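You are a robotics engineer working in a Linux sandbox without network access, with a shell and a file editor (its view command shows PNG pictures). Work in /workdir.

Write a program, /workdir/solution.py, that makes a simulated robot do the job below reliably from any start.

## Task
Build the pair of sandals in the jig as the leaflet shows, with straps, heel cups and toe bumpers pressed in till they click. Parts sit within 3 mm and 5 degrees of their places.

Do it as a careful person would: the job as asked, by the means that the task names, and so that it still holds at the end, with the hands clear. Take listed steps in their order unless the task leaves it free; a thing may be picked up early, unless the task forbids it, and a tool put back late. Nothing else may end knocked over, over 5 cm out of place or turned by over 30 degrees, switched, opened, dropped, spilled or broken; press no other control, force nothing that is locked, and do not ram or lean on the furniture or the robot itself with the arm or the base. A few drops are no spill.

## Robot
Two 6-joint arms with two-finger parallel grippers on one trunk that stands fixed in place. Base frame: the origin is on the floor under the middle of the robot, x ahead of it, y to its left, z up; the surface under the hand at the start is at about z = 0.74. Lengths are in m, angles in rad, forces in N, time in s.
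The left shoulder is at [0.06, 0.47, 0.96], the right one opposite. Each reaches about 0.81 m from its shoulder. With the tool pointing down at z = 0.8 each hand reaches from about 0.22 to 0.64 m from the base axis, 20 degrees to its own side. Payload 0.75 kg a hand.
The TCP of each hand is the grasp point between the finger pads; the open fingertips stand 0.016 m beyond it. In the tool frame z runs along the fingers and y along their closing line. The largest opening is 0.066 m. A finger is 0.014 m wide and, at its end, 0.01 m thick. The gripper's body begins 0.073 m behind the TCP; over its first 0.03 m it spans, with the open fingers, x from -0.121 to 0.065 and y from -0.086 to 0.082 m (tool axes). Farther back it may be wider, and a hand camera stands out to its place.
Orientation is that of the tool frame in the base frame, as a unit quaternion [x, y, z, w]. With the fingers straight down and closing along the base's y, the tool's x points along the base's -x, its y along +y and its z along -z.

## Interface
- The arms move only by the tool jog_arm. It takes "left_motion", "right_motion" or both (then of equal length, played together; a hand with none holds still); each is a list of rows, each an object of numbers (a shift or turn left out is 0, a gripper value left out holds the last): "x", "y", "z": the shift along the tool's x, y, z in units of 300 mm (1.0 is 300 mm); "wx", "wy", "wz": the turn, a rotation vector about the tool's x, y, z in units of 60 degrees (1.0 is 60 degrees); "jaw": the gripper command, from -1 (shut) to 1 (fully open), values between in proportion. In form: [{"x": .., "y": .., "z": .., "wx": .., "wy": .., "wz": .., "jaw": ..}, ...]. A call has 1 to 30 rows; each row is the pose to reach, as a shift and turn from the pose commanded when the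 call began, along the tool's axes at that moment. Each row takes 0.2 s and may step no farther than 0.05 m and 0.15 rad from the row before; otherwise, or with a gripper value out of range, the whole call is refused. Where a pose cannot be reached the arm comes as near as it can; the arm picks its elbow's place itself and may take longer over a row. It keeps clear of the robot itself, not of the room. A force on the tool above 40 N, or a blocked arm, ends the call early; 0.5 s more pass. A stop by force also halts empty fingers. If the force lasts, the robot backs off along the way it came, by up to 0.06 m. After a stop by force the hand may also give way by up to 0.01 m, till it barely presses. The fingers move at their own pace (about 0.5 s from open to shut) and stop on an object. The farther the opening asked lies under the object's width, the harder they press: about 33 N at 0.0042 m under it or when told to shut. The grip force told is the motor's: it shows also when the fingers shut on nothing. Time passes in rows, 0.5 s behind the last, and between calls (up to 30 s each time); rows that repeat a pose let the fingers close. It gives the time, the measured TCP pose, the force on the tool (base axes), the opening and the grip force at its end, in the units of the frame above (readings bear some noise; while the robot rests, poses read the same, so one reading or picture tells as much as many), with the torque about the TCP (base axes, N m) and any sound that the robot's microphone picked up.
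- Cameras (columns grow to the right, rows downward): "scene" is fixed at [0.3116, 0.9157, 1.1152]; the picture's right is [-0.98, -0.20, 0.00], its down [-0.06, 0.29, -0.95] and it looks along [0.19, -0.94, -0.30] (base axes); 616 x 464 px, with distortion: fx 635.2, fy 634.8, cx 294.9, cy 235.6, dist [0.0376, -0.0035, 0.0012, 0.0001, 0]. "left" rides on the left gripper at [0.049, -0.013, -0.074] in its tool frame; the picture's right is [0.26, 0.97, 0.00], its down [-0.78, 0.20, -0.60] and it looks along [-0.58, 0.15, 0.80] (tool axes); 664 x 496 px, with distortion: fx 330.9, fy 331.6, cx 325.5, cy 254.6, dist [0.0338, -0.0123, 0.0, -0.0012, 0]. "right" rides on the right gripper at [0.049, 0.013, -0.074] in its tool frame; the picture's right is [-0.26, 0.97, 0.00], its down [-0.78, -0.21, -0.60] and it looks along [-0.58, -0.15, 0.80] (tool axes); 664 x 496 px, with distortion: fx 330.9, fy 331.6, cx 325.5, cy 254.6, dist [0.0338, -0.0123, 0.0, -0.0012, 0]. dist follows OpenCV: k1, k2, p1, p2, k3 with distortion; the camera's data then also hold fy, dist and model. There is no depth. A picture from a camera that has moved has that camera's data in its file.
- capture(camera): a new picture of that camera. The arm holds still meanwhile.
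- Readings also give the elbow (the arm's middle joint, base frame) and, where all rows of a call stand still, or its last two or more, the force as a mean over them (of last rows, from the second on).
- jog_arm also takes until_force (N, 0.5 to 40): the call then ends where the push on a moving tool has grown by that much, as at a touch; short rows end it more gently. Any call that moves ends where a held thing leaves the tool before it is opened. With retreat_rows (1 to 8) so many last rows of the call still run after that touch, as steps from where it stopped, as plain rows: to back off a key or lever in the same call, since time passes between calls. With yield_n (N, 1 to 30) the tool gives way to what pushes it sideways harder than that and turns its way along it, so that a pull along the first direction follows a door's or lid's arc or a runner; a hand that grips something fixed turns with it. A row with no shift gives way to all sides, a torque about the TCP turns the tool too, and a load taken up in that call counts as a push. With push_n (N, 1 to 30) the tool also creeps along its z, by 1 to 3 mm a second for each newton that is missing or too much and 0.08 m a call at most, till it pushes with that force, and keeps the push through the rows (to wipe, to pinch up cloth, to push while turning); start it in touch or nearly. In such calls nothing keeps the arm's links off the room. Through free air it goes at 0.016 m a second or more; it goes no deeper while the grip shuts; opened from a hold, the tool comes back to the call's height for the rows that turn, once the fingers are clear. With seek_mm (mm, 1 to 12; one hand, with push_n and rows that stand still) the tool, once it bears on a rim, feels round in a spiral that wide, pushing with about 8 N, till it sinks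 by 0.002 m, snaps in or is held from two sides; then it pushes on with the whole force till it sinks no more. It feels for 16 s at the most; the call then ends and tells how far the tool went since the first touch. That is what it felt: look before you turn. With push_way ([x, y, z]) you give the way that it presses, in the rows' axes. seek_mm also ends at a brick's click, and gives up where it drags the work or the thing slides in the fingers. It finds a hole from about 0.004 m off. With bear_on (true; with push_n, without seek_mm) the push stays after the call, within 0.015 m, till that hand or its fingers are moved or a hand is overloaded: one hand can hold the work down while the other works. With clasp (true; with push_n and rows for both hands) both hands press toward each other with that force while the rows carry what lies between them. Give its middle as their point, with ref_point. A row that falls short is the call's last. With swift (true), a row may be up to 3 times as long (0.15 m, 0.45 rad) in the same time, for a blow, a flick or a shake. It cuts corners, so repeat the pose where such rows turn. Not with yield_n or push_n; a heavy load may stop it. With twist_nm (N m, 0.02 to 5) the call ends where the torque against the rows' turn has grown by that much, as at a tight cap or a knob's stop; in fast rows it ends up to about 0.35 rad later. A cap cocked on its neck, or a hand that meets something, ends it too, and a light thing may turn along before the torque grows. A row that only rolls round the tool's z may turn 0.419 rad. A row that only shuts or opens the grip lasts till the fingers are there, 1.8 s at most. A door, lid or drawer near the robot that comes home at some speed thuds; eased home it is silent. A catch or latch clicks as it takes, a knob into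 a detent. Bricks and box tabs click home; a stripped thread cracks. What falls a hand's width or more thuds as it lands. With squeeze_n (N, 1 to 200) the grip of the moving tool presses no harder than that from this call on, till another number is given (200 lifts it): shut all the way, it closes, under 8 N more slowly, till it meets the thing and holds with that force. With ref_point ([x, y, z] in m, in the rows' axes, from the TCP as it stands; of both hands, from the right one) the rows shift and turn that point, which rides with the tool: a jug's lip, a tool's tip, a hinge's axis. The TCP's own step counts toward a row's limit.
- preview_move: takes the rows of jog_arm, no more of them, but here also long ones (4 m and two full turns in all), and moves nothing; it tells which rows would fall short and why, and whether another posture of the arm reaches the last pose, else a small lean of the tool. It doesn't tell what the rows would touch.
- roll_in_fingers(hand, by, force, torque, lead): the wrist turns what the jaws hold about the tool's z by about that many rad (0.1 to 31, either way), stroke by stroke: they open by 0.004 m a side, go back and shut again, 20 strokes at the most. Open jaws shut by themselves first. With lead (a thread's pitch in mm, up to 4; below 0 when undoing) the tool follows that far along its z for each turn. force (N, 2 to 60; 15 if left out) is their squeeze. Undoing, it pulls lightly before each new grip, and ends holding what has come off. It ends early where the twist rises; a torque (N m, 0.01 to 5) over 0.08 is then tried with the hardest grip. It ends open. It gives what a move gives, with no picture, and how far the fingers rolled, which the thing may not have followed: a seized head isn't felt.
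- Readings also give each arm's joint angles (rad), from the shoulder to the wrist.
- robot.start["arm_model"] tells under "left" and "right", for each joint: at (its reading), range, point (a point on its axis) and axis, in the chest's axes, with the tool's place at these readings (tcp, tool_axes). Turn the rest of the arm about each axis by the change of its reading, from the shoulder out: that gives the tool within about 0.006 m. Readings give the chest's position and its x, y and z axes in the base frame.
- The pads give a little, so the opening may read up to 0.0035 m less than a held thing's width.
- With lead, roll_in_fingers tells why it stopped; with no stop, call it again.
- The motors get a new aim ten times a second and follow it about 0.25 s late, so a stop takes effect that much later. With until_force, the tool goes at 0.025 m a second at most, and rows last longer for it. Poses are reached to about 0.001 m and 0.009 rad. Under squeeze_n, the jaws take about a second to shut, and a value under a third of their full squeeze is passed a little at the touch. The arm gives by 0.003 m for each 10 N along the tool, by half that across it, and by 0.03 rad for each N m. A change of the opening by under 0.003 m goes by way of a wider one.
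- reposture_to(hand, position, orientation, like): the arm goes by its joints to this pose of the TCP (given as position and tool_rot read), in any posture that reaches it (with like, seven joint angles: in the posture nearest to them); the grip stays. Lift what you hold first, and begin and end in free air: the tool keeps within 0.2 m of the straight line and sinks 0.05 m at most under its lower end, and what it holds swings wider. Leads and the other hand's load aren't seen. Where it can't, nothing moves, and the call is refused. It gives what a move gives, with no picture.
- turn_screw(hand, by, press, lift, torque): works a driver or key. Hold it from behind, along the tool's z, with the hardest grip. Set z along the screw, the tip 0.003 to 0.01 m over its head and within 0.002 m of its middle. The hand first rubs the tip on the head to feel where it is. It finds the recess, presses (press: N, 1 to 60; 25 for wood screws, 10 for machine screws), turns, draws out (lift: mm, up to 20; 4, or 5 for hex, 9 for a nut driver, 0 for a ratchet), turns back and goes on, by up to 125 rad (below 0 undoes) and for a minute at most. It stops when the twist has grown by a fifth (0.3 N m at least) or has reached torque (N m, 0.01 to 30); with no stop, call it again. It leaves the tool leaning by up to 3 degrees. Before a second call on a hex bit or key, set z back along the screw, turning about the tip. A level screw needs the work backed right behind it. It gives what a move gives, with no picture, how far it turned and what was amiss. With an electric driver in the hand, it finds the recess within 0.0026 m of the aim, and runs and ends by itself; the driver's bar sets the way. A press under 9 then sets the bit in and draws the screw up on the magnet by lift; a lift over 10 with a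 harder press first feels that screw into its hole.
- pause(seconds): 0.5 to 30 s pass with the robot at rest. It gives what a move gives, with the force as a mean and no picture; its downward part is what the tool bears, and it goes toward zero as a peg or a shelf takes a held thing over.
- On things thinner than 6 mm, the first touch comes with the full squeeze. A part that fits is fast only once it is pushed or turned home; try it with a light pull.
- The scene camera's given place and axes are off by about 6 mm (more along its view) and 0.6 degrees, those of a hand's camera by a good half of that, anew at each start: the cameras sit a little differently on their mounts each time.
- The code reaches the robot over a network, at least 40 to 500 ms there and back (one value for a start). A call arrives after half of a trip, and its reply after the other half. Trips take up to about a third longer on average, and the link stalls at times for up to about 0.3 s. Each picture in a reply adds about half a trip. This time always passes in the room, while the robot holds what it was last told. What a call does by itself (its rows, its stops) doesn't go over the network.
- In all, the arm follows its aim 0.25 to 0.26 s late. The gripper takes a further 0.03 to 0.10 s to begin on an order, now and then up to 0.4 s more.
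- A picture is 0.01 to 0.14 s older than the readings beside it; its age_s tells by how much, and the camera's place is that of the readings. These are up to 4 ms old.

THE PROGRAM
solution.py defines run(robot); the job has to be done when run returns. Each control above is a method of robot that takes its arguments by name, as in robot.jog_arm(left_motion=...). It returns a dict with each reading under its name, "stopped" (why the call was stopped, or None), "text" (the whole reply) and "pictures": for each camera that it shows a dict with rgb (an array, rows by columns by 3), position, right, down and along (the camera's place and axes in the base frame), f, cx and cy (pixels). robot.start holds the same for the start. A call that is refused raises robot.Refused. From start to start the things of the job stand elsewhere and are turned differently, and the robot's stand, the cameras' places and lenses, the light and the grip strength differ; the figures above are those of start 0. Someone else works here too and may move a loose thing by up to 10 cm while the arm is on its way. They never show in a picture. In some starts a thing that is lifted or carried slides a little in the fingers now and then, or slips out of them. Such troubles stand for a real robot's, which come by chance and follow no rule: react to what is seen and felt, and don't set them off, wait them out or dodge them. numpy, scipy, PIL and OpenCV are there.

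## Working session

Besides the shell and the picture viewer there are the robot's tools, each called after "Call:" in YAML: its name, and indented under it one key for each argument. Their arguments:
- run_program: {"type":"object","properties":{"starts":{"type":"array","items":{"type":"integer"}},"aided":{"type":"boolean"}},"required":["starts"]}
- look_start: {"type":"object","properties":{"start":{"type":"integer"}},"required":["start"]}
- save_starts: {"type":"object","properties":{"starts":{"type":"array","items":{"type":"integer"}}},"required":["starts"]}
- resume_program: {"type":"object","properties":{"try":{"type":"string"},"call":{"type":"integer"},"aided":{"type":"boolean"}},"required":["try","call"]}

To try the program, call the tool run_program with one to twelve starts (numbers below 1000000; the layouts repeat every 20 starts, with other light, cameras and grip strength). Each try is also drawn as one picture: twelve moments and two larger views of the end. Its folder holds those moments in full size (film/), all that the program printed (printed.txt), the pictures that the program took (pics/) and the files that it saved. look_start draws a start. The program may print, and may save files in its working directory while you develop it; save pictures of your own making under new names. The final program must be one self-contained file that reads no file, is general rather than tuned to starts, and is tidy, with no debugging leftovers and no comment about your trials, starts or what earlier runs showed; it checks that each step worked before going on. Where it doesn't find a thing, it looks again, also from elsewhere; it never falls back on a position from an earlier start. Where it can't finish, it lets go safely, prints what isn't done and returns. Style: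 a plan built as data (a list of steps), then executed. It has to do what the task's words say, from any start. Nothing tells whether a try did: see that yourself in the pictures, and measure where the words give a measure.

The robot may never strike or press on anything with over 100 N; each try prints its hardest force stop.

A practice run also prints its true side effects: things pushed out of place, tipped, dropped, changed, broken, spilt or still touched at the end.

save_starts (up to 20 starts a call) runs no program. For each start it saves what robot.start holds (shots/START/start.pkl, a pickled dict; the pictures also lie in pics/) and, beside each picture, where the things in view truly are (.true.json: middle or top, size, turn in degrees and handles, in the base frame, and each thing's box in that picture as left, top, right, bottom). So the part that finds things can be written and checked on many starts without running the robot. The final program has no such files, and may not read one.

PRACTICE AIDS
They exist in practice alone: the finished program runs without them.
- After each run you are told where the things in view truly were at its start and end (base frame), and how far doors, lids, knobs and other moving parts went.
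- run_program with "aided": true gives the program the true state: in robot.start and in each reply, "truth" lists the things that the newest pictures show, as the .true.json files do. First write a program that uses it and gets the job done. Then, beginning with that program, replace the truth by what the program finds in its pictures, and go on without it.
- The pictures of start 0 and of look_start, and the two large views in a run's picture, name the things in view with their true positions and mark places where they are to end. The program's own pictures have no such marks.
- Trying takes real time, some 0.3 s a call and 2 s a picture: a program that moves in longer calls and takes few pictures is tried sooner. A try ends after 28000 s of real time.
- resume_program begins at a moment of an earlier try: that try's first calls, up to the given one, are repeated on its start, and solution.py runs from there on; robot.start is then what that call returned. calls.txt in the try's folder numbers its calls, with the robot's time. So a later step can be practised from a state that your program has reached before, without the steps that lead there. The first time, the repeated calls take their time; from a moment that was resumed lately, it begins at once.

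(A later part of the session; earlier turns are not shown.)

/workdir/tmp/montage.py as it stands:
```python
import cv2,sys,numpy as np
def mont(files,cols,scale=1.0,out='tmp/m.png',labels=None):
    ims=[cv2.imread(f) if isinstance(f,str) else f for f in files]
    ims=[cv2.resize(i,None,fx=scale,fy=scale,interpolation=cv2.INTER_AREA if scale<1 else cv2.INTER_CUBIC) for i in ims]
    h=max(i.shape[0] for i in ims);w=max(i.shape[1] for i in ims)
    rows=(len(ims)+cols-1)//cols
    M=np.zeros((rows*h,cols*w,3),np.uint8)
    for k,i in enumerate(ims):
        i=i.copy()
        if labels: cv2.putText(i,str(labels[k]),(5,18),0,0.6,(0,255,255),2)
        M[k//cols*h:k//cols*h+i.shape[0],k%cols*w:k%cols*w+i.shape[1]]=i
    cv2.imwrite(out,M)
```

View /workdir/tmp/m1.png

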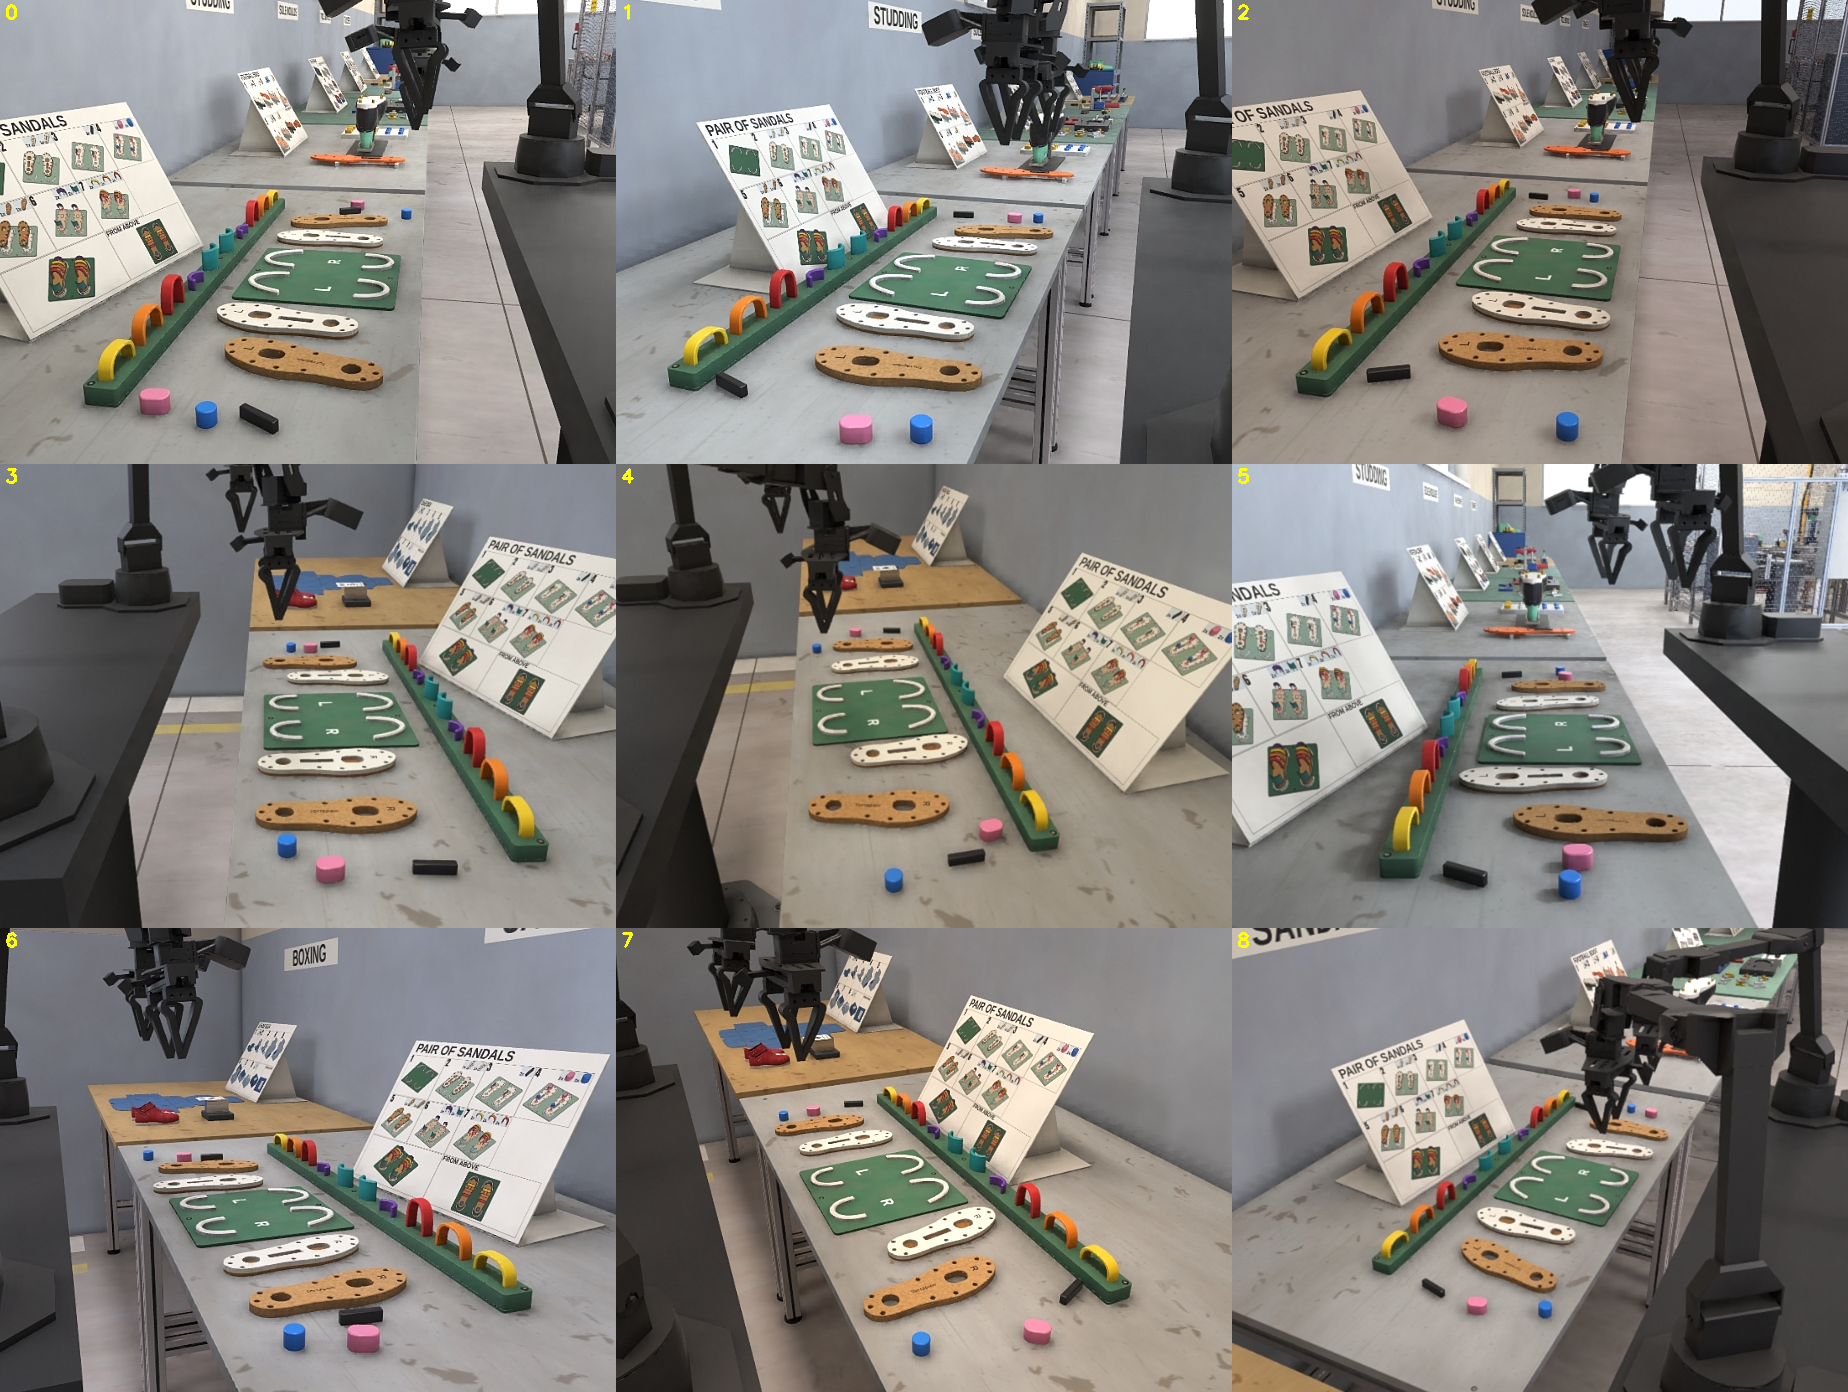

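View /workdir/tmp/m2.png

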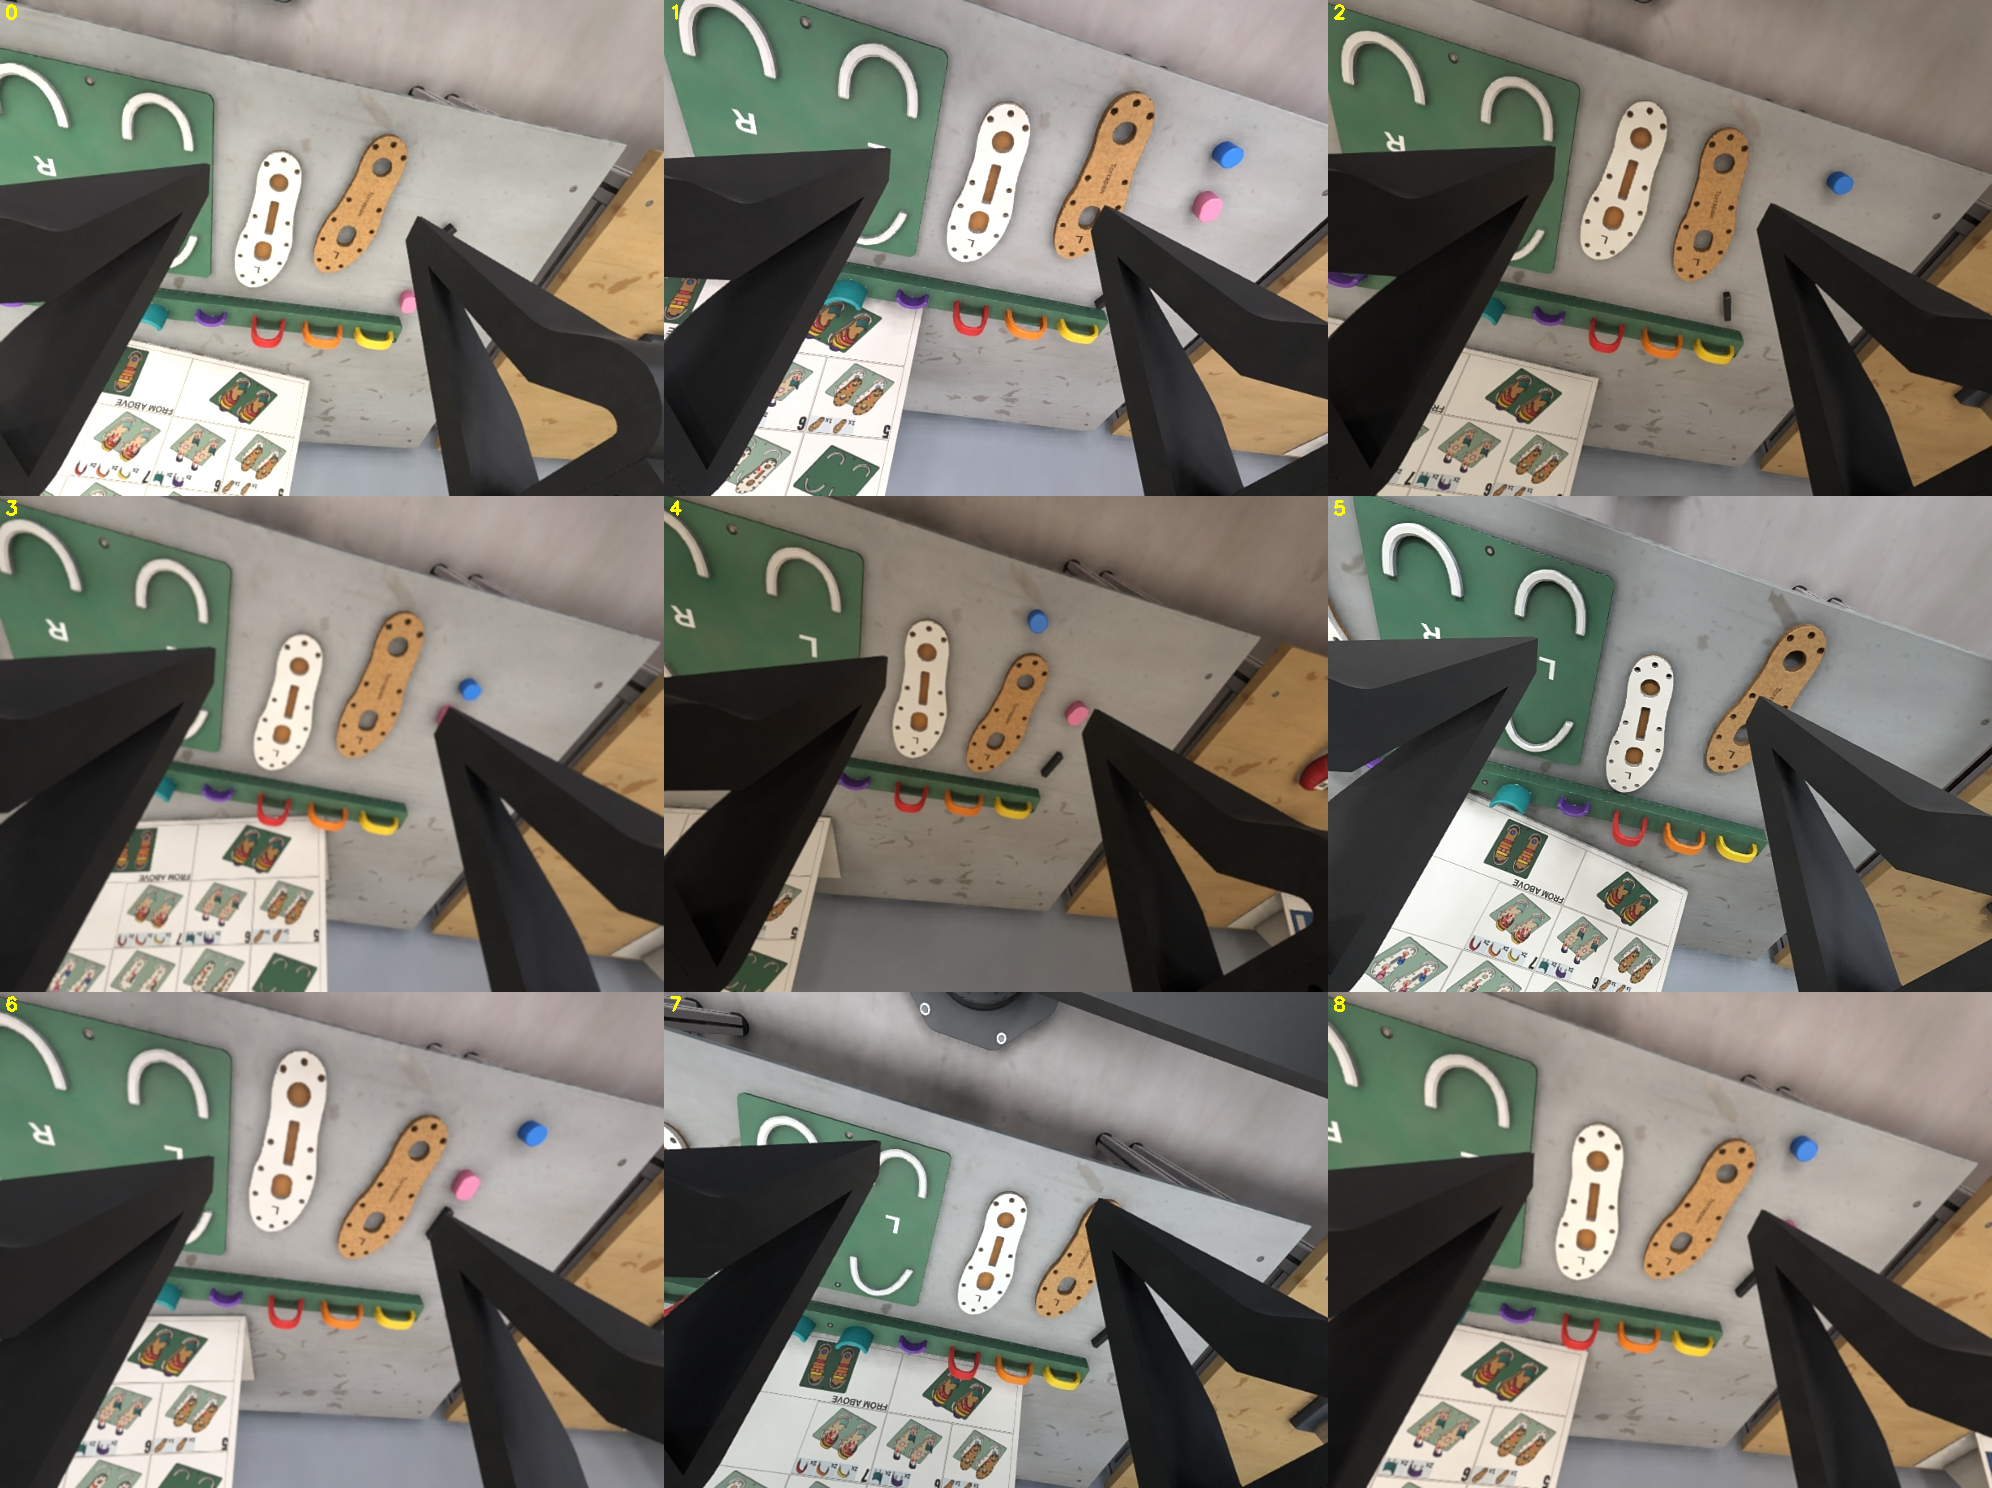

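```bash
cd /workdir; cat > explore_lib.py <<'E'
import numpy as np, pickle, time
from scipy.spatial.transform import Rotation as Rot
DOWN=np.array([[-1.,0,0],[0,1,0],[0,0,-1]])
def Rz(a): return Rot.from_euler('z',a,degrees=True).as_matrix()
def Ry(a): return Rot.from_euler('y',a,degrees=True).as_matrix()
def Rx(a): return Rot.from_euler('x',a,degrees=True).as_matrix()
class X:
    def __init__(s,robot):
        s.r=robot; s.last=robot.start; s.log=[]
        s.cmd={h:s.pose(h) for h in('left','right')}
        s.jaw={'left':1,'right':1}
    def pose(s,h):
        return np.array(s.last[h+'_position']),Rot.from_quat(s.last[h+'_tool_rot']).as_matrix()
    def rows(s,h,p,R,jaw=None,step=0.04,ang=0.12,n=None,hold=0):
        p0,R0=s.cmd[h]
        d=R0.T@(np.array(p)-p0); w=Rot.from_matrix(R0.T@R).as_rotvec()
        if n is None: n=max(1,int(np.ceil(max(np.linalg.norm(d)/step,np.linalg.norm(w)/ang))))
        if jaw is not None: s.jaw[h]=jaw
        out=[]
        for k in list(range(1,n+1))+[n]*hold:
            a=d*k/n/0.3; b=w*k/n/(np.pi/3)
            out.append(dict(x=a[0],y=a[1],z=a[2],wx=b[0],wy=b[1],wz=b[2],jaw=s.jaw[h]))
        return [{k:float(v) for k,v in o.items()} for o in out]
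    def move(s,h,p,R,jaw=None,step=0.04,n=None,hold=0,**kw):
        rows=s.rows(h,p,R,jaw,step,n=n,hold=hold)
        r=s.r.jog_arm(**{h+'_motion':rows},**kw)
        s.last=r; s.cmd[h]=(np.array(p,float),R)
        q,Q=s.pose(h)
        print(h,'t',r['time'],'err mm',np.round((q-p)*1e3,1),'deg',np.round(Rot.from_matrix(Q@R.T).as_rotvec(degrees=True),2),'F',r[h+'_contact_force'],'gap',r[h+'_finger_gap'],'stop',r['stopped'],list(r.get('pictures',{})))
        s.log.append(('move',h,s.cmd[h],{k:v for k,v in r.items() if k!='pictures'}))
        return r
    def cap(s,c,tag=''):
        r=s.r.capture(camera=c)
        s.log.append(('cap',c,tag,dict(s.cmd),r,dict(s.last,pictures=None)))
        return r
    def save(s):
        pickle.dump(s.log,open('log.pkl','wb'))
E
cat explore_lib.py > solution.py; cat >> solution.py <<'E'
def run(robot):
    print(robot.start.keys()); print(robot.start.get('arm_model')); print(robot.start.get('truth'))
    print([a for a in dir(robot) if not a.startswith('_')])
    x=X(robot)
    r=x.move('right',[0.35,-0.3,1.0],DOWN)
    print(r['text']); print(r.keys())
    r=x.move('left',[0.55,0.12,0.95],Ry(-25)@DOWN)
    r=x.cap('left'); print(r['text']); print(r.keys())
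    x.move('left',[0.62,0.05,0.95],Ry(-25)@DOWN); x.cap('left')
    x.move('left',[0.62,-0.05,0.95],Ry(-25)@DOWN); x.cap('left')
    x.move('left',[0.66,0.08,0.92],Ry(-25)@DOWN); x.cap('left')
    x.move('left',[0.66,-0.03,0.92],Ry(-25)@DOWN); x.cap('left')
    x.move('left',[0.45,0.14,0.92],DOWN)
    x.move('left',[0.48,0.14,0.82],DOWN); x.cap('left')
    x.move('left',[0.48,0.14,0.78],DOWN); x.cap('left')
    x.move('left',[0.45,0.25,0.82],DOWN); x.cap('left')
    x.move('left',[0.45,0.01,0.82],DOWN); x.cap('left')
    x.move('left',[0.45,0.01,0.90],DOWN,jaw=-1); x.cap('left')
    x.move('left',[0.62,0.01,0.85],DOWN,jaw=1); x.cap('left')
    x.move('left',[0.62,0.08,0.85],DOWN); x.cap('left')
    x.move('left',[0.62,0.16,0.85],DOWN); x.cap('left')
    x.move('left',[0.62,0.28,0.85],DOWN); x.cap('left')
    x.cap('scene')
    x.save()
E
```

```text
(no output)
```

Call:
run_program:
  starts: [0]
  aided: true

```text
start 0: the program ran to its end; ended at 31 s after 31 calls; force stops 0; side effects: none; picture: runs/002_start0/film.png
truly, at the start (base frame, m): left outsole middle [0.487, 0.14, 0.746], turned -4.0 degrees; left footbed middle [0.445, 0.25, 0.746], turned -10.0 degrees; heel cushion middle [0.517, 0.38, 0.75], turned 15.0 degrees; ball cushion middle [0.579, 0.366, 0.75], turned 7.0 degrees; shank middle [0.464, 0.372, 0.747], turned -29.0 degrees; right outsole middle [0.482, -0.233, 0.746], turned -4.0 degrees; right footbed middle [0.48, -0.358, 0.746], turned 10.0 degrees; heel cushion middle [0.343, -0.425, 0.75], turned 29.0 degrees; ball cushion middle [0.455, -0.483, 0.75], turned 1.0 degrees; shank middle [0.467, -0.441, 0.747], turned 24.0 degrees; heel cup middle [0.64, -0.007, 0.77], turned 0.0 degrees; toe bumper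 middle [0.64, 0.076, 0.762], turned 0.0 degrees; instep strap middle [0.64, 0.159, 0.777], turned 0.0 degrees; middle strap middle [0.64, 0.242, 0.772], turned 0.0 degrees; toe strap middle [0.64, 0.325, 0.768], turned 0.0 degrees; heel cup middle [0.64, -0.093, 0.77], turned 0.0 degrees
truly, at the end (base frame, m): left outsole middle [0.487, 0.14, 0.746], turned -4.0 degrees; left footbed middle [0.445, 0.25, 0.746], turned -10.0 degrees; heel cushion middle [0.517, 0.38, 0.75], turned 15.0 degrees; ball cushion middle [0.579, 0.366, 0.75], turned 7.0 degrees; shank middle [0.464, 0.372, 0.747], turned -29.0 degrees; right outsole middle [0.482, -0.233, 0.746], turned -4.0 degrees; right footbed middle [0.48, -0.358, 0.746], turned 10.0 degrees; heel cushion middle [0.343, -0.425, 0.75], turned 29.0 degrees; ball cushion middle [0.455, -0.483, 0.75], turned 1.0 degrees; shank middle [0.467, -0.441, 0.747], turned 24.0 degrees; heel cup middle [0.64, -0.007, 0.77], turned 0.0 degrees; toe bumper middle [0.64, 0.076, 0.762], turned 0.0 degrees; instep strap middle [0.64, 0.159, 0.777], turned 0.0 degrees; middle strap middle [0.64, 0.242, 0.772], turned 0.0 degrees; toe strap middle [0.64, 0.325, 0.768], turned 0.0 degrees; heel cup middle [0.64, -0.093, 0.77], turned 0.0 degrees
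0.001, -0.005]
right_contact_force: [3.4, 2.5, 0.7]
right_torque: [-0.02, 0.02, -0.06]
right_finger_gap: 0.066
right_finger_force: 0.1
right_joint angles: [0.534, -0.049, 0.0, 1.834, 0.009, 1.361, 0.534]
right_elbow: [0.0998, -0.4475, 1.2622]
right joints allow a turn about the tool's z of: [2.443, -3.491]
chest position: [-0.0006, 0.0, 0.9595]
chest axes: [[1.0, 0.0, 0.0], [0.0, 1.0, 0.0], [0.0, 0.0, 1.0]]
dict_keys(['stopped', 'text', 'time', 'left_position', 'left_tool_rot', 'left_contact_force', 'left_torque', 'left_finger_gap', 'left_finger_force', 'left_joint angles', 'left_elbow', 'right_position', 'right_tool_rot', 'right_contact_force', 'right_torque', 'right_finger_gap', 'right_finger_force', 'right_joint angles', 'right_elbow', "right joints allow a turn about the tool's z of", 'chest position', 'chest axes', 'truth', 'pictures'])
left t 4.2 err mm [-3.4 -2.8  1.1] deg [-0.11  0.4  -0.02] F [-4.9, 3.6, -1.5] gap 0.066 stop None []
taken
dict_keys(['stopped', 'text', 'taken', 'truth', 'pictures'])
left t 5.8 err mm [-41.2  40.6  -1.8] deg [-0.16  0.51  0.2 ] F [-4.7, 3.5, -0.7] gap 0.066 stop None []
left t 7.1 err mm [-38.1 138.6  -0.8] deg [-0.21  0.51  0.42] F [-2.9, 1.9, -0.1] gap 0.066 stop None []
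left t 9.1 err mm [-38.8 136.  -11.8] deg [-0.19  1.1   0.31] F [7.0, -4.3, -0.3] gap 0.066 stop None []
left t 10.8 err mm [-42.5 151.9   2.1] deg [-0.56  0.4  -0.12] F [-4.0, 2.5, -0.3] gap 0.066 stop None []
left t 13.6 err mm [-40.6 150.9  -3.8] deg [-0.34  0.34 -0.34] F [3.9, -2.2, -0.8] gap 0.066 stop None []
left t 15.0 err mm [-45.8 150.2   1.5] deg [-0.46  0.11 -0.46] F [-1.6, 0.8, 1.1] gap 0.066 stop None []
left t 16.4 err mm [-39.8 150.7   2.4] deg [-0.57 -0.34 -0.11] F [0.1, -0.3, 2.3] gap 0.066 stop None []
left t 18.3 err mm [-40.6 149.4  -5.2] deg [-0.69  0.46  0.11] F [2.6, -1.5, -1.3] gap 0.066 stop None []
left t 20.6 err mm [-42.  156.8   0.8] deg [-0.23  0.23 -0.11] F [-3.1, 3.1, 0.8] gap 0.066 stop None []
left t 22.4 err mm [-40.8 157.6  -9.9] deg [0.69 0.92 0.  ] F [-0.1, -0.5, -1.6] gap 0.0002 stop None []
left t 24.8 err mm [-49.6 150.8   0.6] deg [-0.11  0.8   0.  ] F [-4.1, 1.0, 2.5] gap 0.0658 stop None []
left t 26.4 err mm [-46.8 154.  -11.1] deg [0.11 1.6  0.34] F [7.5, -3.1, -1.2] gap 0.0658 stop None []
left t 28.0 err mm [-46.7 153.3 -12.3] deg [-0.23  1.6   0.46] F [7.4, -2.0, -1.5] gap 0.0658 stop None []
left t 29.9 err mm [-47.2 151.9 -10.1] deg [-0.69  1.6   0.23] F [7.2, -0.3, -1.5] gap 0.0658 stop None []
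```

```bash
cd /workdir/runs/002_start0; ls . pics film; head -c 6000 printed.txt; cat calls.txt | cut -c1-200 | head -12; python3 -c "
import pickle
L=pickle.load(open('log.pkl','rb'))
print(L[3][3]['text']); print(L[5][3]['text'])
print({k:v for k,v in L[2][4]['pictures']['left'].items() if k!='rgb'})
"
```

```text
.:
calls.txt
film
film.png
log.pkl
pics
printed.txt
solution.py

film:
00_0s.png
01_6s.png
02_6s.png
03_11s.png
04_17s.png
05_17s.png
06_23s.png
07_23s.png
08_28s.png
09_31s.png
10_31s.png
11_31s.png

pics:
000_left.json
000_left.png
000_right.json
000_right.png
000_scene.json
000_scene.png
003_left.json
003_left.png
006_left.json
006_left.png
008_left.json
008_left.png
010_left.json
010_left.png
012_left.json
012_left.png
016_left.json
016_left.png
019_left.json
019_left.png
021_left.json
021_left.png
023_left.json
023_left.png
026_left.json
026_left.png
028_left.json
028_left.png
030_left.json
030_left.png
033_left.json
033_left.png
035_left.json
035_left.png
036_scene.json
036_scene.png
dict_keys(['stopped', 'text', 'time', 'left_position', 'left_tool_rot', 'left_contact_force', 'left_torque', 'left_finger_gap', 'left_finger_force', 'left_joint angles', 'left_elbow', 'right_position', 'right_tool_rot', 'right_contact_force', 'right_torque', 'right_finger_gap', 'right_finger_force', 'right_joint angles', 'right_elbow', 'chest position', 'chest axes', 'truth', 'pictures', 'arm_model'])
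{'left': {'at': [0.88157, 0.16616, 0.0, 1.39347, 0.00192, 1.60256, 0.8786], 'range': [[-3.05433, 3.05433], [-1.81514, 1.22173], [0.0, 0.0], [0.03491, 3.10669], [-3.05433, 3.05433], [-1.8326, 2.19911], [-3.05433, 3.05433]], 'point': [[0.06, 0.47, -0.048], [0.06, 0.47, 0.0], [0.06, 0.47, 0.0], [0.1289, 0.3864, 0.286], [0.2561, 0.2321, 0.2883], [0.3197, 0.1549, 0.2894], [0.3181, 0.1564, 0.1847]], 'axis': [[0.0, 0.0, -1.0], [0.7717, 0.6359, 0.0], [0.0, 0.0, 0.0], [0.7717, 0.6359, 0.0], [-0.6359, 0.7717, -0.0113], [0.7718, 0.6359, -0.0019], [0.0145, -0.0146, 0.9998]], 'slides': [False, False, False, False, False, False, False], 'tcp': [0.3168, 0.1578, 0.0897], 'tool_axes': [[-0.9999, 0.0022, 0.0137], [0.0024, 0.9999, 0.0146], [-0.0137, 0.0146, -0.9998]]}, 'right': {'at': [0.90443, 0.28292, 0.0, 1.40499, 0.00175, 1.4755, 0.89867], 'range': [[-3.05433, 3.05433], [-1.81514, 1.22173], [0.0, 0.0], [0.03491, 3.10669], [-3.05433, 3.05433], [-1.8326, 2.19911], [-3.05433, 3.05433]], 'point': [[0.06, -0.47, -0.048], [0.06, -0.47, 0.0], [0.06, -0.47, 0.0], [0.1471, -0.3592, 0.2714], [0.2699, -0.2031, 0.2481], [0.3313, -0.125, 0.2364], [0.3297, -0.1267, 0.1317]], 'axis': [[0.0, 0.0, 1.0], [-0.7861, 0.6181, 0.0], [0.0, 0.0, 0.0], [-0.7861, 0.6181, 0.0], [0.6139, 0.7807, -0.1169], [-0.7859, 0.6183, 0.0018], [-0.0149, -0.016, -0.9998]], 'slides': [False, False, False, False, False, False, False], 'tcp': [0.3284, -0.1282, 0.0367], 'tool_axes': [[-0.9999, -0.0047, 0.0142], [-0.005, 0.9999, -0.016], [-0.0141, -0.016, -0.9998]]}}
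[{'name': 'left outsole', 'centre': [0.487, 0.14, 0.746], 'size': [0.203, 0.071, 0.012], 'yaw': -4.0, 'tilt': 0, 'foot_top_z': [0.74, 0.752]}, {'name': 'left footbed', 'centre': [0.445, 0.25, 0.746], 'size': [0.203, 0.071, 0.012], 'yaw': -10.0, 'tilt': 0, 'foot_top_z': [0.74, 0.752]}, {'name': 'heel cushion', 'centre': [0.517, 0.38, 0.75], 'size': [0.022, 0.022, 0.02], 'yaw': 15.0, 'tilt': 0, 'foot_top_z': [0.74, 0.76]}, {'name': 'ball cushion', 'centre': [0.579, 0.366, 0.75], 'size': [0.032, 0.022, 0.02], 'yaw': 7.0, 'tilt': 0, 'foot_top_z': [0.74, 0.76]}, {'name': 'shank', 'centre': [0.464, 0.372, 0.747], 'size': [0.048, 0.01, 0.014], 'yaw': -29.0, 'tilt': 0, 'foot_top_z': [0.74, 0.754]}, {'name': 'right outsole', 'centre': [0.482, -0.233, 0.746], 'size': [0.203, 0.071, 0.012], 'yaw': -4.0, 'tilt': 0, 'foot_top_z': [0.74, 0.752]}, {'name': 'right footbed', 'centre': [0.48, -0.358, 0.746], 'size': [0.203, 0.071, 0.012], 'yaw': 10.0, 'tilt': 0, 'foot_top_z': [0.74, 0.752]}, {'name': 'heel cushion', 'centre': [0.343, -0.425, 0.75], 'size': [0.022, 0.022, 0.02], 'yaw': 29.0, 'tilt': 0, 'foot_top_z': [0.74, 0.76]}, {'name': 'ball cushion', 'centre': [0.455, -0.483, 0.75], 'size': [0.032, 0.022, 0.02], 'yaw': 1.0, 'tilt': 0, 'foot_top_z': [0.74, 0.76]}, {'name': 'shank', 'centre': [0.467, -0.441, 0.747], 'size': [0.048, 0.01, 0.014], 'yaw': 24.0, 'tilt': 0, 'foot_top_z': [0.74, 0.754]}, {'name': 'heel cup', 'centre': [0.64, -0.007, 0.77], 'size': [0.02, 0.047, 0.052], 'yaw': 0.0, 'tilt': 0, 'foot_top_z': [0.744, 0.796]}, {'name': 'toe bumper', 'centre': [0.64, 0.076, 0.762], 'size': [0.019, 0.044, 0.036], 'yaw': 0.0, 'tilt': 0, 'foot_top_z': [0.744, 0.78]}, {'name': 'instep strap', 'centre': [0.64, 0.159, 0.777], 'size': [0.016, 0.049, 0.065], 'yaw': 0.0, 'tilt': 0, 'foot_top_z':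 [0.744, 0.809]}, {'name': 'middle strap', 'centre': [0.64, 0.242, 0.772], 'size': [0.016, 0.061, 0.055], 'yaw': 0.0, 'tilt': 0, 'foot_top_z': [0.744, 0.799]}, {'name': 'toe strap', 'centre': [0.64, 0.325, 0.768], 'size': [0.016, 0.061, 0.046], 'yaw': 0.0, 'tilt': 0, 'foot_top_z': [0.745, 0.791]}, {'name': 'heel cup', 'centre': [0.64, -0.093, 0.77], 'size': [0.02, 0.047, 0.052], 'yaw': 0.0, 'tilt': 0, 'foot_top_z': [0.744, 0.796]}]
['Refused', 'start']
right t 1.8 err mm [-0.1  1.9 -1.7] deg [ 0.11  0.57 -0.23] F [3.4, 2.5, 0.7] gap 0.066 stop None []
time: 1.8
left_position: [0.3164, 0.1583, 1.05]
left_tool_rot: [0.001, 1.0, 0.009, -0.008]
left_contact_force: [-0.1, 2.0, -0.9]
left_torque: [-0.08, -0.05, -0.03]
left_finger_gap: 0.066
left_finger_force: 0.1
left_joint angles: [0.881, 0.166, 0.0, 1.393, 0.002, 1.604, 0.878]
left_elbow: [0.1305, 0.385, 1.2451]
right_position: [0.3499, -0.2981, 0.9983]
right_tool_rot: [0.002, 1.0, 0.001, -0.005]
right_contact_force: [3.4, 2.5, 0.7]
right_torque: [-0.02, 0.02, -0.06]
right_finger_gap: 0.066
right_finger_force: 0.1
right_joint angles: [0.534, -0.049, 0.0, 1.834, 0.009, 1.361, 0.534]
right_elbow: [0.0998, -0.4475, 1.2622]
right joints allow a turn about the tool's z of: [2.443, -3.491]
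chest position: [-0.0006, 0.0, 0.9595]
chest axes: [[1.0, 0.0, 0.0], [0.0, 1.0, 0.0], [0.0, 0.0, 1.0]]
dict_keys(['stopped', 'text', 'time', 'left_position', 'left_tool_rot', 'left_contact_force', 'left_torque', 'left_finger_gap', 'left_finger_force', 'left_joint angles', 'left_elbow', 'right_position', 'right_tool_rot', 'right_contact_force', 'right_torque', 'right_finger_gap', 'right_finger_force', 'right_joint angles', 'right_elbow', "right joints allow a turn about the tool's z of", 'chest position', 'chest axes', 'truth', 'pictures'])
left t 4.2 err mm [-3.4 -2.8  1.1] deg [-0.11  0.4  -0.02] F [-4.9, 3.6, -1.5] gap 0.066 stop None []
taken
dict_keys(['stopped', 'text', 'taken', 'truth', 'pictures'])
left t 5.8 err mm [-41.2  40.6  -1.8] deg [-0.16  0.51  0.2 ] F [-4.7, 3.5, -0.7] gap 0.066 stop None []
left t 7.1 err mm [-38.1 138.6  -0.8] deg [-0.21  0.51  0.42] F [-2.9, 1.9, -0.1] gap 0.066 stop None []
left t 9.1 err mm [-38.8 136.  -11.8] deg [-0.19  1.1   0.31] F [7.0, -4.3, -0.3] 1 1.8 s jog_arm
2 4.2 s jog_arm
3 4.4 s capture
4 5.8 s jog_arm
5 6.0 s capture
6 7.1 s jog_arm
7 7.3 s capture
8 9.1 s jog_arm
9 9.3 s capture
10 10.8 s jog_arm
11 11.1 s capture
12 13.6 s jog_arm
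time: 5.8
left_position: [0.5788, 0.0906, 0.9482]
left_tool_rot: [-0.002, 0.977, -0.001, 0.212]
left_contact_force: [-4.7, 3.5, -0.7]
left_torque: [-0.05, -0.06, 0.05]
left_finger_gap: 0.066
left_finger_force: 0.0
left_joint angles: [0.716, 1.009, 0.0, 0.356, -0.276, 1.45, 0.705]
left_elbow: [0.2778, 0.2833, 1.071]
left hand out of reach, approached as far as the arm can: row 2 (row 2: the arm is stretched; short by 0.025 m and 0.0 rad)
right_position: [0.3479, -0.2968, 0.9983]
right_tool_rot: [0.002, 1.0, 0.002, -0.005]
right_contact_force: [3.2, 1.8, 0.4]
right_torque: [-0.08, 0.07, -0.06]
right_finger_gap: 0.066
right_finger_force: 0.0
right_joint angles: [0.534, -0.051, 0.0, 1.838, 0.009, 1.36, 0.532]
right_elbow: [0.1014, -0.4474, 1.2626]
left joints allow a turn about the tool's z of: [3.665, -2.269]
chest position: [-0.0006, 0.0, 0.9595]
chest axes: [[1.0, 0.0, 0.0], [0.0, 1.0, 0.0], [0.0, 0.0, 1.0]]
time: 7.1
left_position: [0.5819, 0.0886, 0.9492]
left_tool_rot: [-0.004, 0.977, -0.001, 0.212]
left_contact_force: [-2.9, 1.9, -0.1]
left_torque: [-0.03, -0.05, 0.07]
left_finger_gap: 0.066
left_finger_force: 0.0
left_joint angles: [0.716, 1.051, 0.0, 0.272, -0.276, 1.491, 0.698]
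left_elbow: [0.2791, 0.2793, 1.0596]
left hand out of reach, approached as far as the arm can: row 1 (row 1: the arm is stretched; short by 0.03 m and 0.0 rad)
right_position: [0.3478, -0.2969, 0.9983]
right_tool_rot: [0.002, 1.0, 0.002, -0.005]
right_contact_force: [3.1, 2.4, 1.0]
right_torque: [-0.05, -0.01, -0.04]
right_finger_gap: 0.066
right_finger_force: 0.0
right_joint angles: [0.534, -0.051, 0.0, 1.84, 0.01, 1.36, 0.532]
right_elbow: [0.1014, -0.4474, 1.2626]
left joints allow a turn about the tool's z of: [3.665, -2.269]
chest position: [-0.0006, 0.0, 0.9595]
chest axes: [[1.0, 0.0, 0.0], [0.0, 1.0, 0.0], [0.0, 0.0, 1.0]]
{'position': array([0.4721, 0.1062, 0.9983]), 'right': array([-0.2297,  0.9671, -0.1096]), 'down': array([0.4579, 0.2068, 0.8646]), 'along': array([ 0.8588,  0.1484, -0.4903]), 'f': 330.9, 'cx': 325.5, 'cy': 254.6, 'fy': 331.6, 'dist': array([ 0.0338, -0.0123,  0.    , -0.0012,  0.    ]), 'model': 'radial', 'age_s': 0.026}
```

```bash
cd /workdir; python3 -c "
import pickle
for i in range(20):
    d=pickle.load(open(f'shots/{i}/start.pkl','rb'))
    print(i,d['chest position'],d['chest axes'][0],d['left_position'],d['right_position'],d['pictures']['scene']['position'],d['pictures']['left']['f'],d['pictures']['left']['rgb'].shape,d['pictures']['left']['dist'][:2])
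import sys;sys.path.insert(0,'tmp')
from montage import *
mont([f'runs/002_start0/pics/{i:03d}_left.png' for i in (3,6,12,16)],2,1.4,'tmp/m1.png')
"
```

```text
0 [-0.0006, 0.0, 0.9595] [1.0, 0.0, 0.0] [0.3166, 0.158, 1.0499] [0.3293, -0.1285, 0.9968] [0.3116 0.9157 1.1152] 330.9 (496, 664, 3) [ 0.0338 -0.0123]
1 [-0.0003, -0.0004, 0.9598] [1.0, 0.0, 0.0] [0.3357, 0.1086, 1.0097] [0.3257, -0.1355, 0.9923] [0.1788 0.8425 1.0849] 330.9 (496, 664, 3) [ 0.0338 -0.0123]
2 [-0.0002, 0.0008, 0.9603] [1.0, 0.0, 0.0] [0.3259, 0.1345, 1.0333] [0.3226, -0.1426, 1.0475] [0.2918 0.837  1.1152] 330.9 (496, 664, 3) [ 0.0338 -0.0123]
3 [0.0003, 0.0006, 0.9608] [1.0, 0.0, 0.0] [0.3135, 0.1637, 1.0522] [0.3696, -0.1934, 0.9745] [ 0.3525 -1.0571  1.1693] 330.9 (496, 664, 3) [ 0.0338 -0.0123]
4 [0.0005, 0.0001, 0.9606] [1.0, 0.0, 0.0] [0.3091, 0.1725, 1.0658] [0.385, -0.1599, 0.9738] [ 0.3908 -0.9235  1.2344] 330.9 (496, 664, 3) [ 0.0338 -0.0123]
5 [-0.0012, 0.0008, 0.9602] [1.0, 0.0, 0.0] [0.3311, 0.1267, 1.0255] [0.3727, -0.1859, 1.0022] [0.5097 0.9105 1.0827] 330.9 (496, 664, 3) [ 0.0338 -0.0123]
6 [0.0009, 0.0013, 0.9591] [1.0, 0.0, 0.0] [0.3253, 0.1374, 1.0289] [0.3284, -0.1294, 1.0173] [ 0.1685 -0.9881  1.075 ] 330.9 (496, 664, 3) [ 0.0338 -0.0123]
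7 [-0.0004, -0.0022, 0.9605] [1.0, 0.0, 0.0] [0.2769, 0.0889, 1.0575] [0.3124, -0.1671, 1.0523] [ 0.151  -0.8861  1.238 ] 330.9 (496, 664, 3) [ 0.0338 -0.0123]
8 [-0.0013, -0.0009, 0.96] [1.0, 0.0, 0.0] [0.3194, 0.1498, 1.0125] [0.333, -0.1188, 0.9998] [0.0276 1.0591 1.4359] 330.9 (496, 664, 3) [ 0.0338 -0.0123]
9 [-0.0016, -0.0002, 0.9606] [1.0, 0.0, 0.0] [0.3339, 0.1156, 0.9882] [0.4252, -0.2395, 1.0008] [0.3106 0.8314 1.2282] 330.9 (496, 664, 3) [ 0.0338 -0.0123]
10 [-0.0002, 0.0005, 0.9612] [1.0, 0.0, 0.0] [0.3303, 0.1227, 0.9831] [0.266, -0.1114, 1.0637] [ 0.1043 -0.8625  1.1264] 330.9 (496, 664, 3) [ 0.0338 -0.0123]
11 [0.0002, -0.0007, 0.9607] [1.0, 0.0, 0.0] [0.2733, 0.0956, 1.0569] [0.4215, -0.2502, 0.9786] [0.0308 0.7418 1.1803] 330.9 (496, 664, 3) [ 0.0338 -0.0123]
12 [0.0003, 0.0002, 0.9601] [1.0, 0.0, 0.0] [0.3714, 0.1911, 1.0258] [0.3319, -0.1204, 1.0147] [ 0.2817 -0.9282  1.259 ] 330.9 (496, 664, 3) [ 0.0338 -0.0123]
13 [-0.0003, -0.0004, 0.9606] [1.0, 0.0, 0.0] [0.3142, 0.163, 1.0728] [0.3325, -0.1163, 1.0054] [ 0.3355 -0.975   1.2238] 330.9 (496, 664, 3) [ 0.0338 -0.0123]
14 [-0.0011, 0.0013, 0.9584] [1.0, 0.0, 0.0] [0.3786, 0.1773, 0.9905] [0.3741, -0.1849, 0.998] [0.0925 0.7538 1.1617] 330.9 (496, 664, 3) [ 0.0338 -0.0123]
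15 [-0.0003, 0.0005, 0.9599] [1.0, 0.0, 0.0] [0.327, 0.1334, 1.0379] [0.3781, -0.1749, 0.9934] [ 0.1631 -0.941   1.1471] 330.9 (496, 664, 3) [ 0.0338 -0.0123]
16 [-0.0007, 0.0002, 0.9587] [1.0, 0.0, 0.0] [0.3325, 0.1213, 0.9872] [0.331, -0.1205, 1.0054] [0.1052 0.8193 1.1763] 330.9 (496, 664, 3) [ 0.0338 -0.0123]
17 [-0.0011, 0.0002, 0.9603] [1.0, 0.0, 0.0] [0.3244, 0.1399, 1.0447] [0.3349, -0.111, 1.0419] [ 0.2766 -1.3286  1.13  ] 330.9 (496, 664, 3) [ 0.0338 -0.0123]
18 [0.0005, -0.0001, 0.9597] [1.0, 0.0, 0.0] [0.3739, 0.1844, 0.9937] [0.3188, -0.1528, 1.0638] [0.0976 0.7854 1.0964] 330.9 (496, 664, 3) [ 0.0338 -0.0123]
19 [0.0, 0.0004, 0.9601] [1.0, 0.0, 0.0] [0.3337, 0.1161, 0.9878] [0.3134, -0.1626, 1.0612] [ 0.2333 -0.9435  1.2694] 330.9 (496, 664, 3) [ 0.0338 -0.0123]
```

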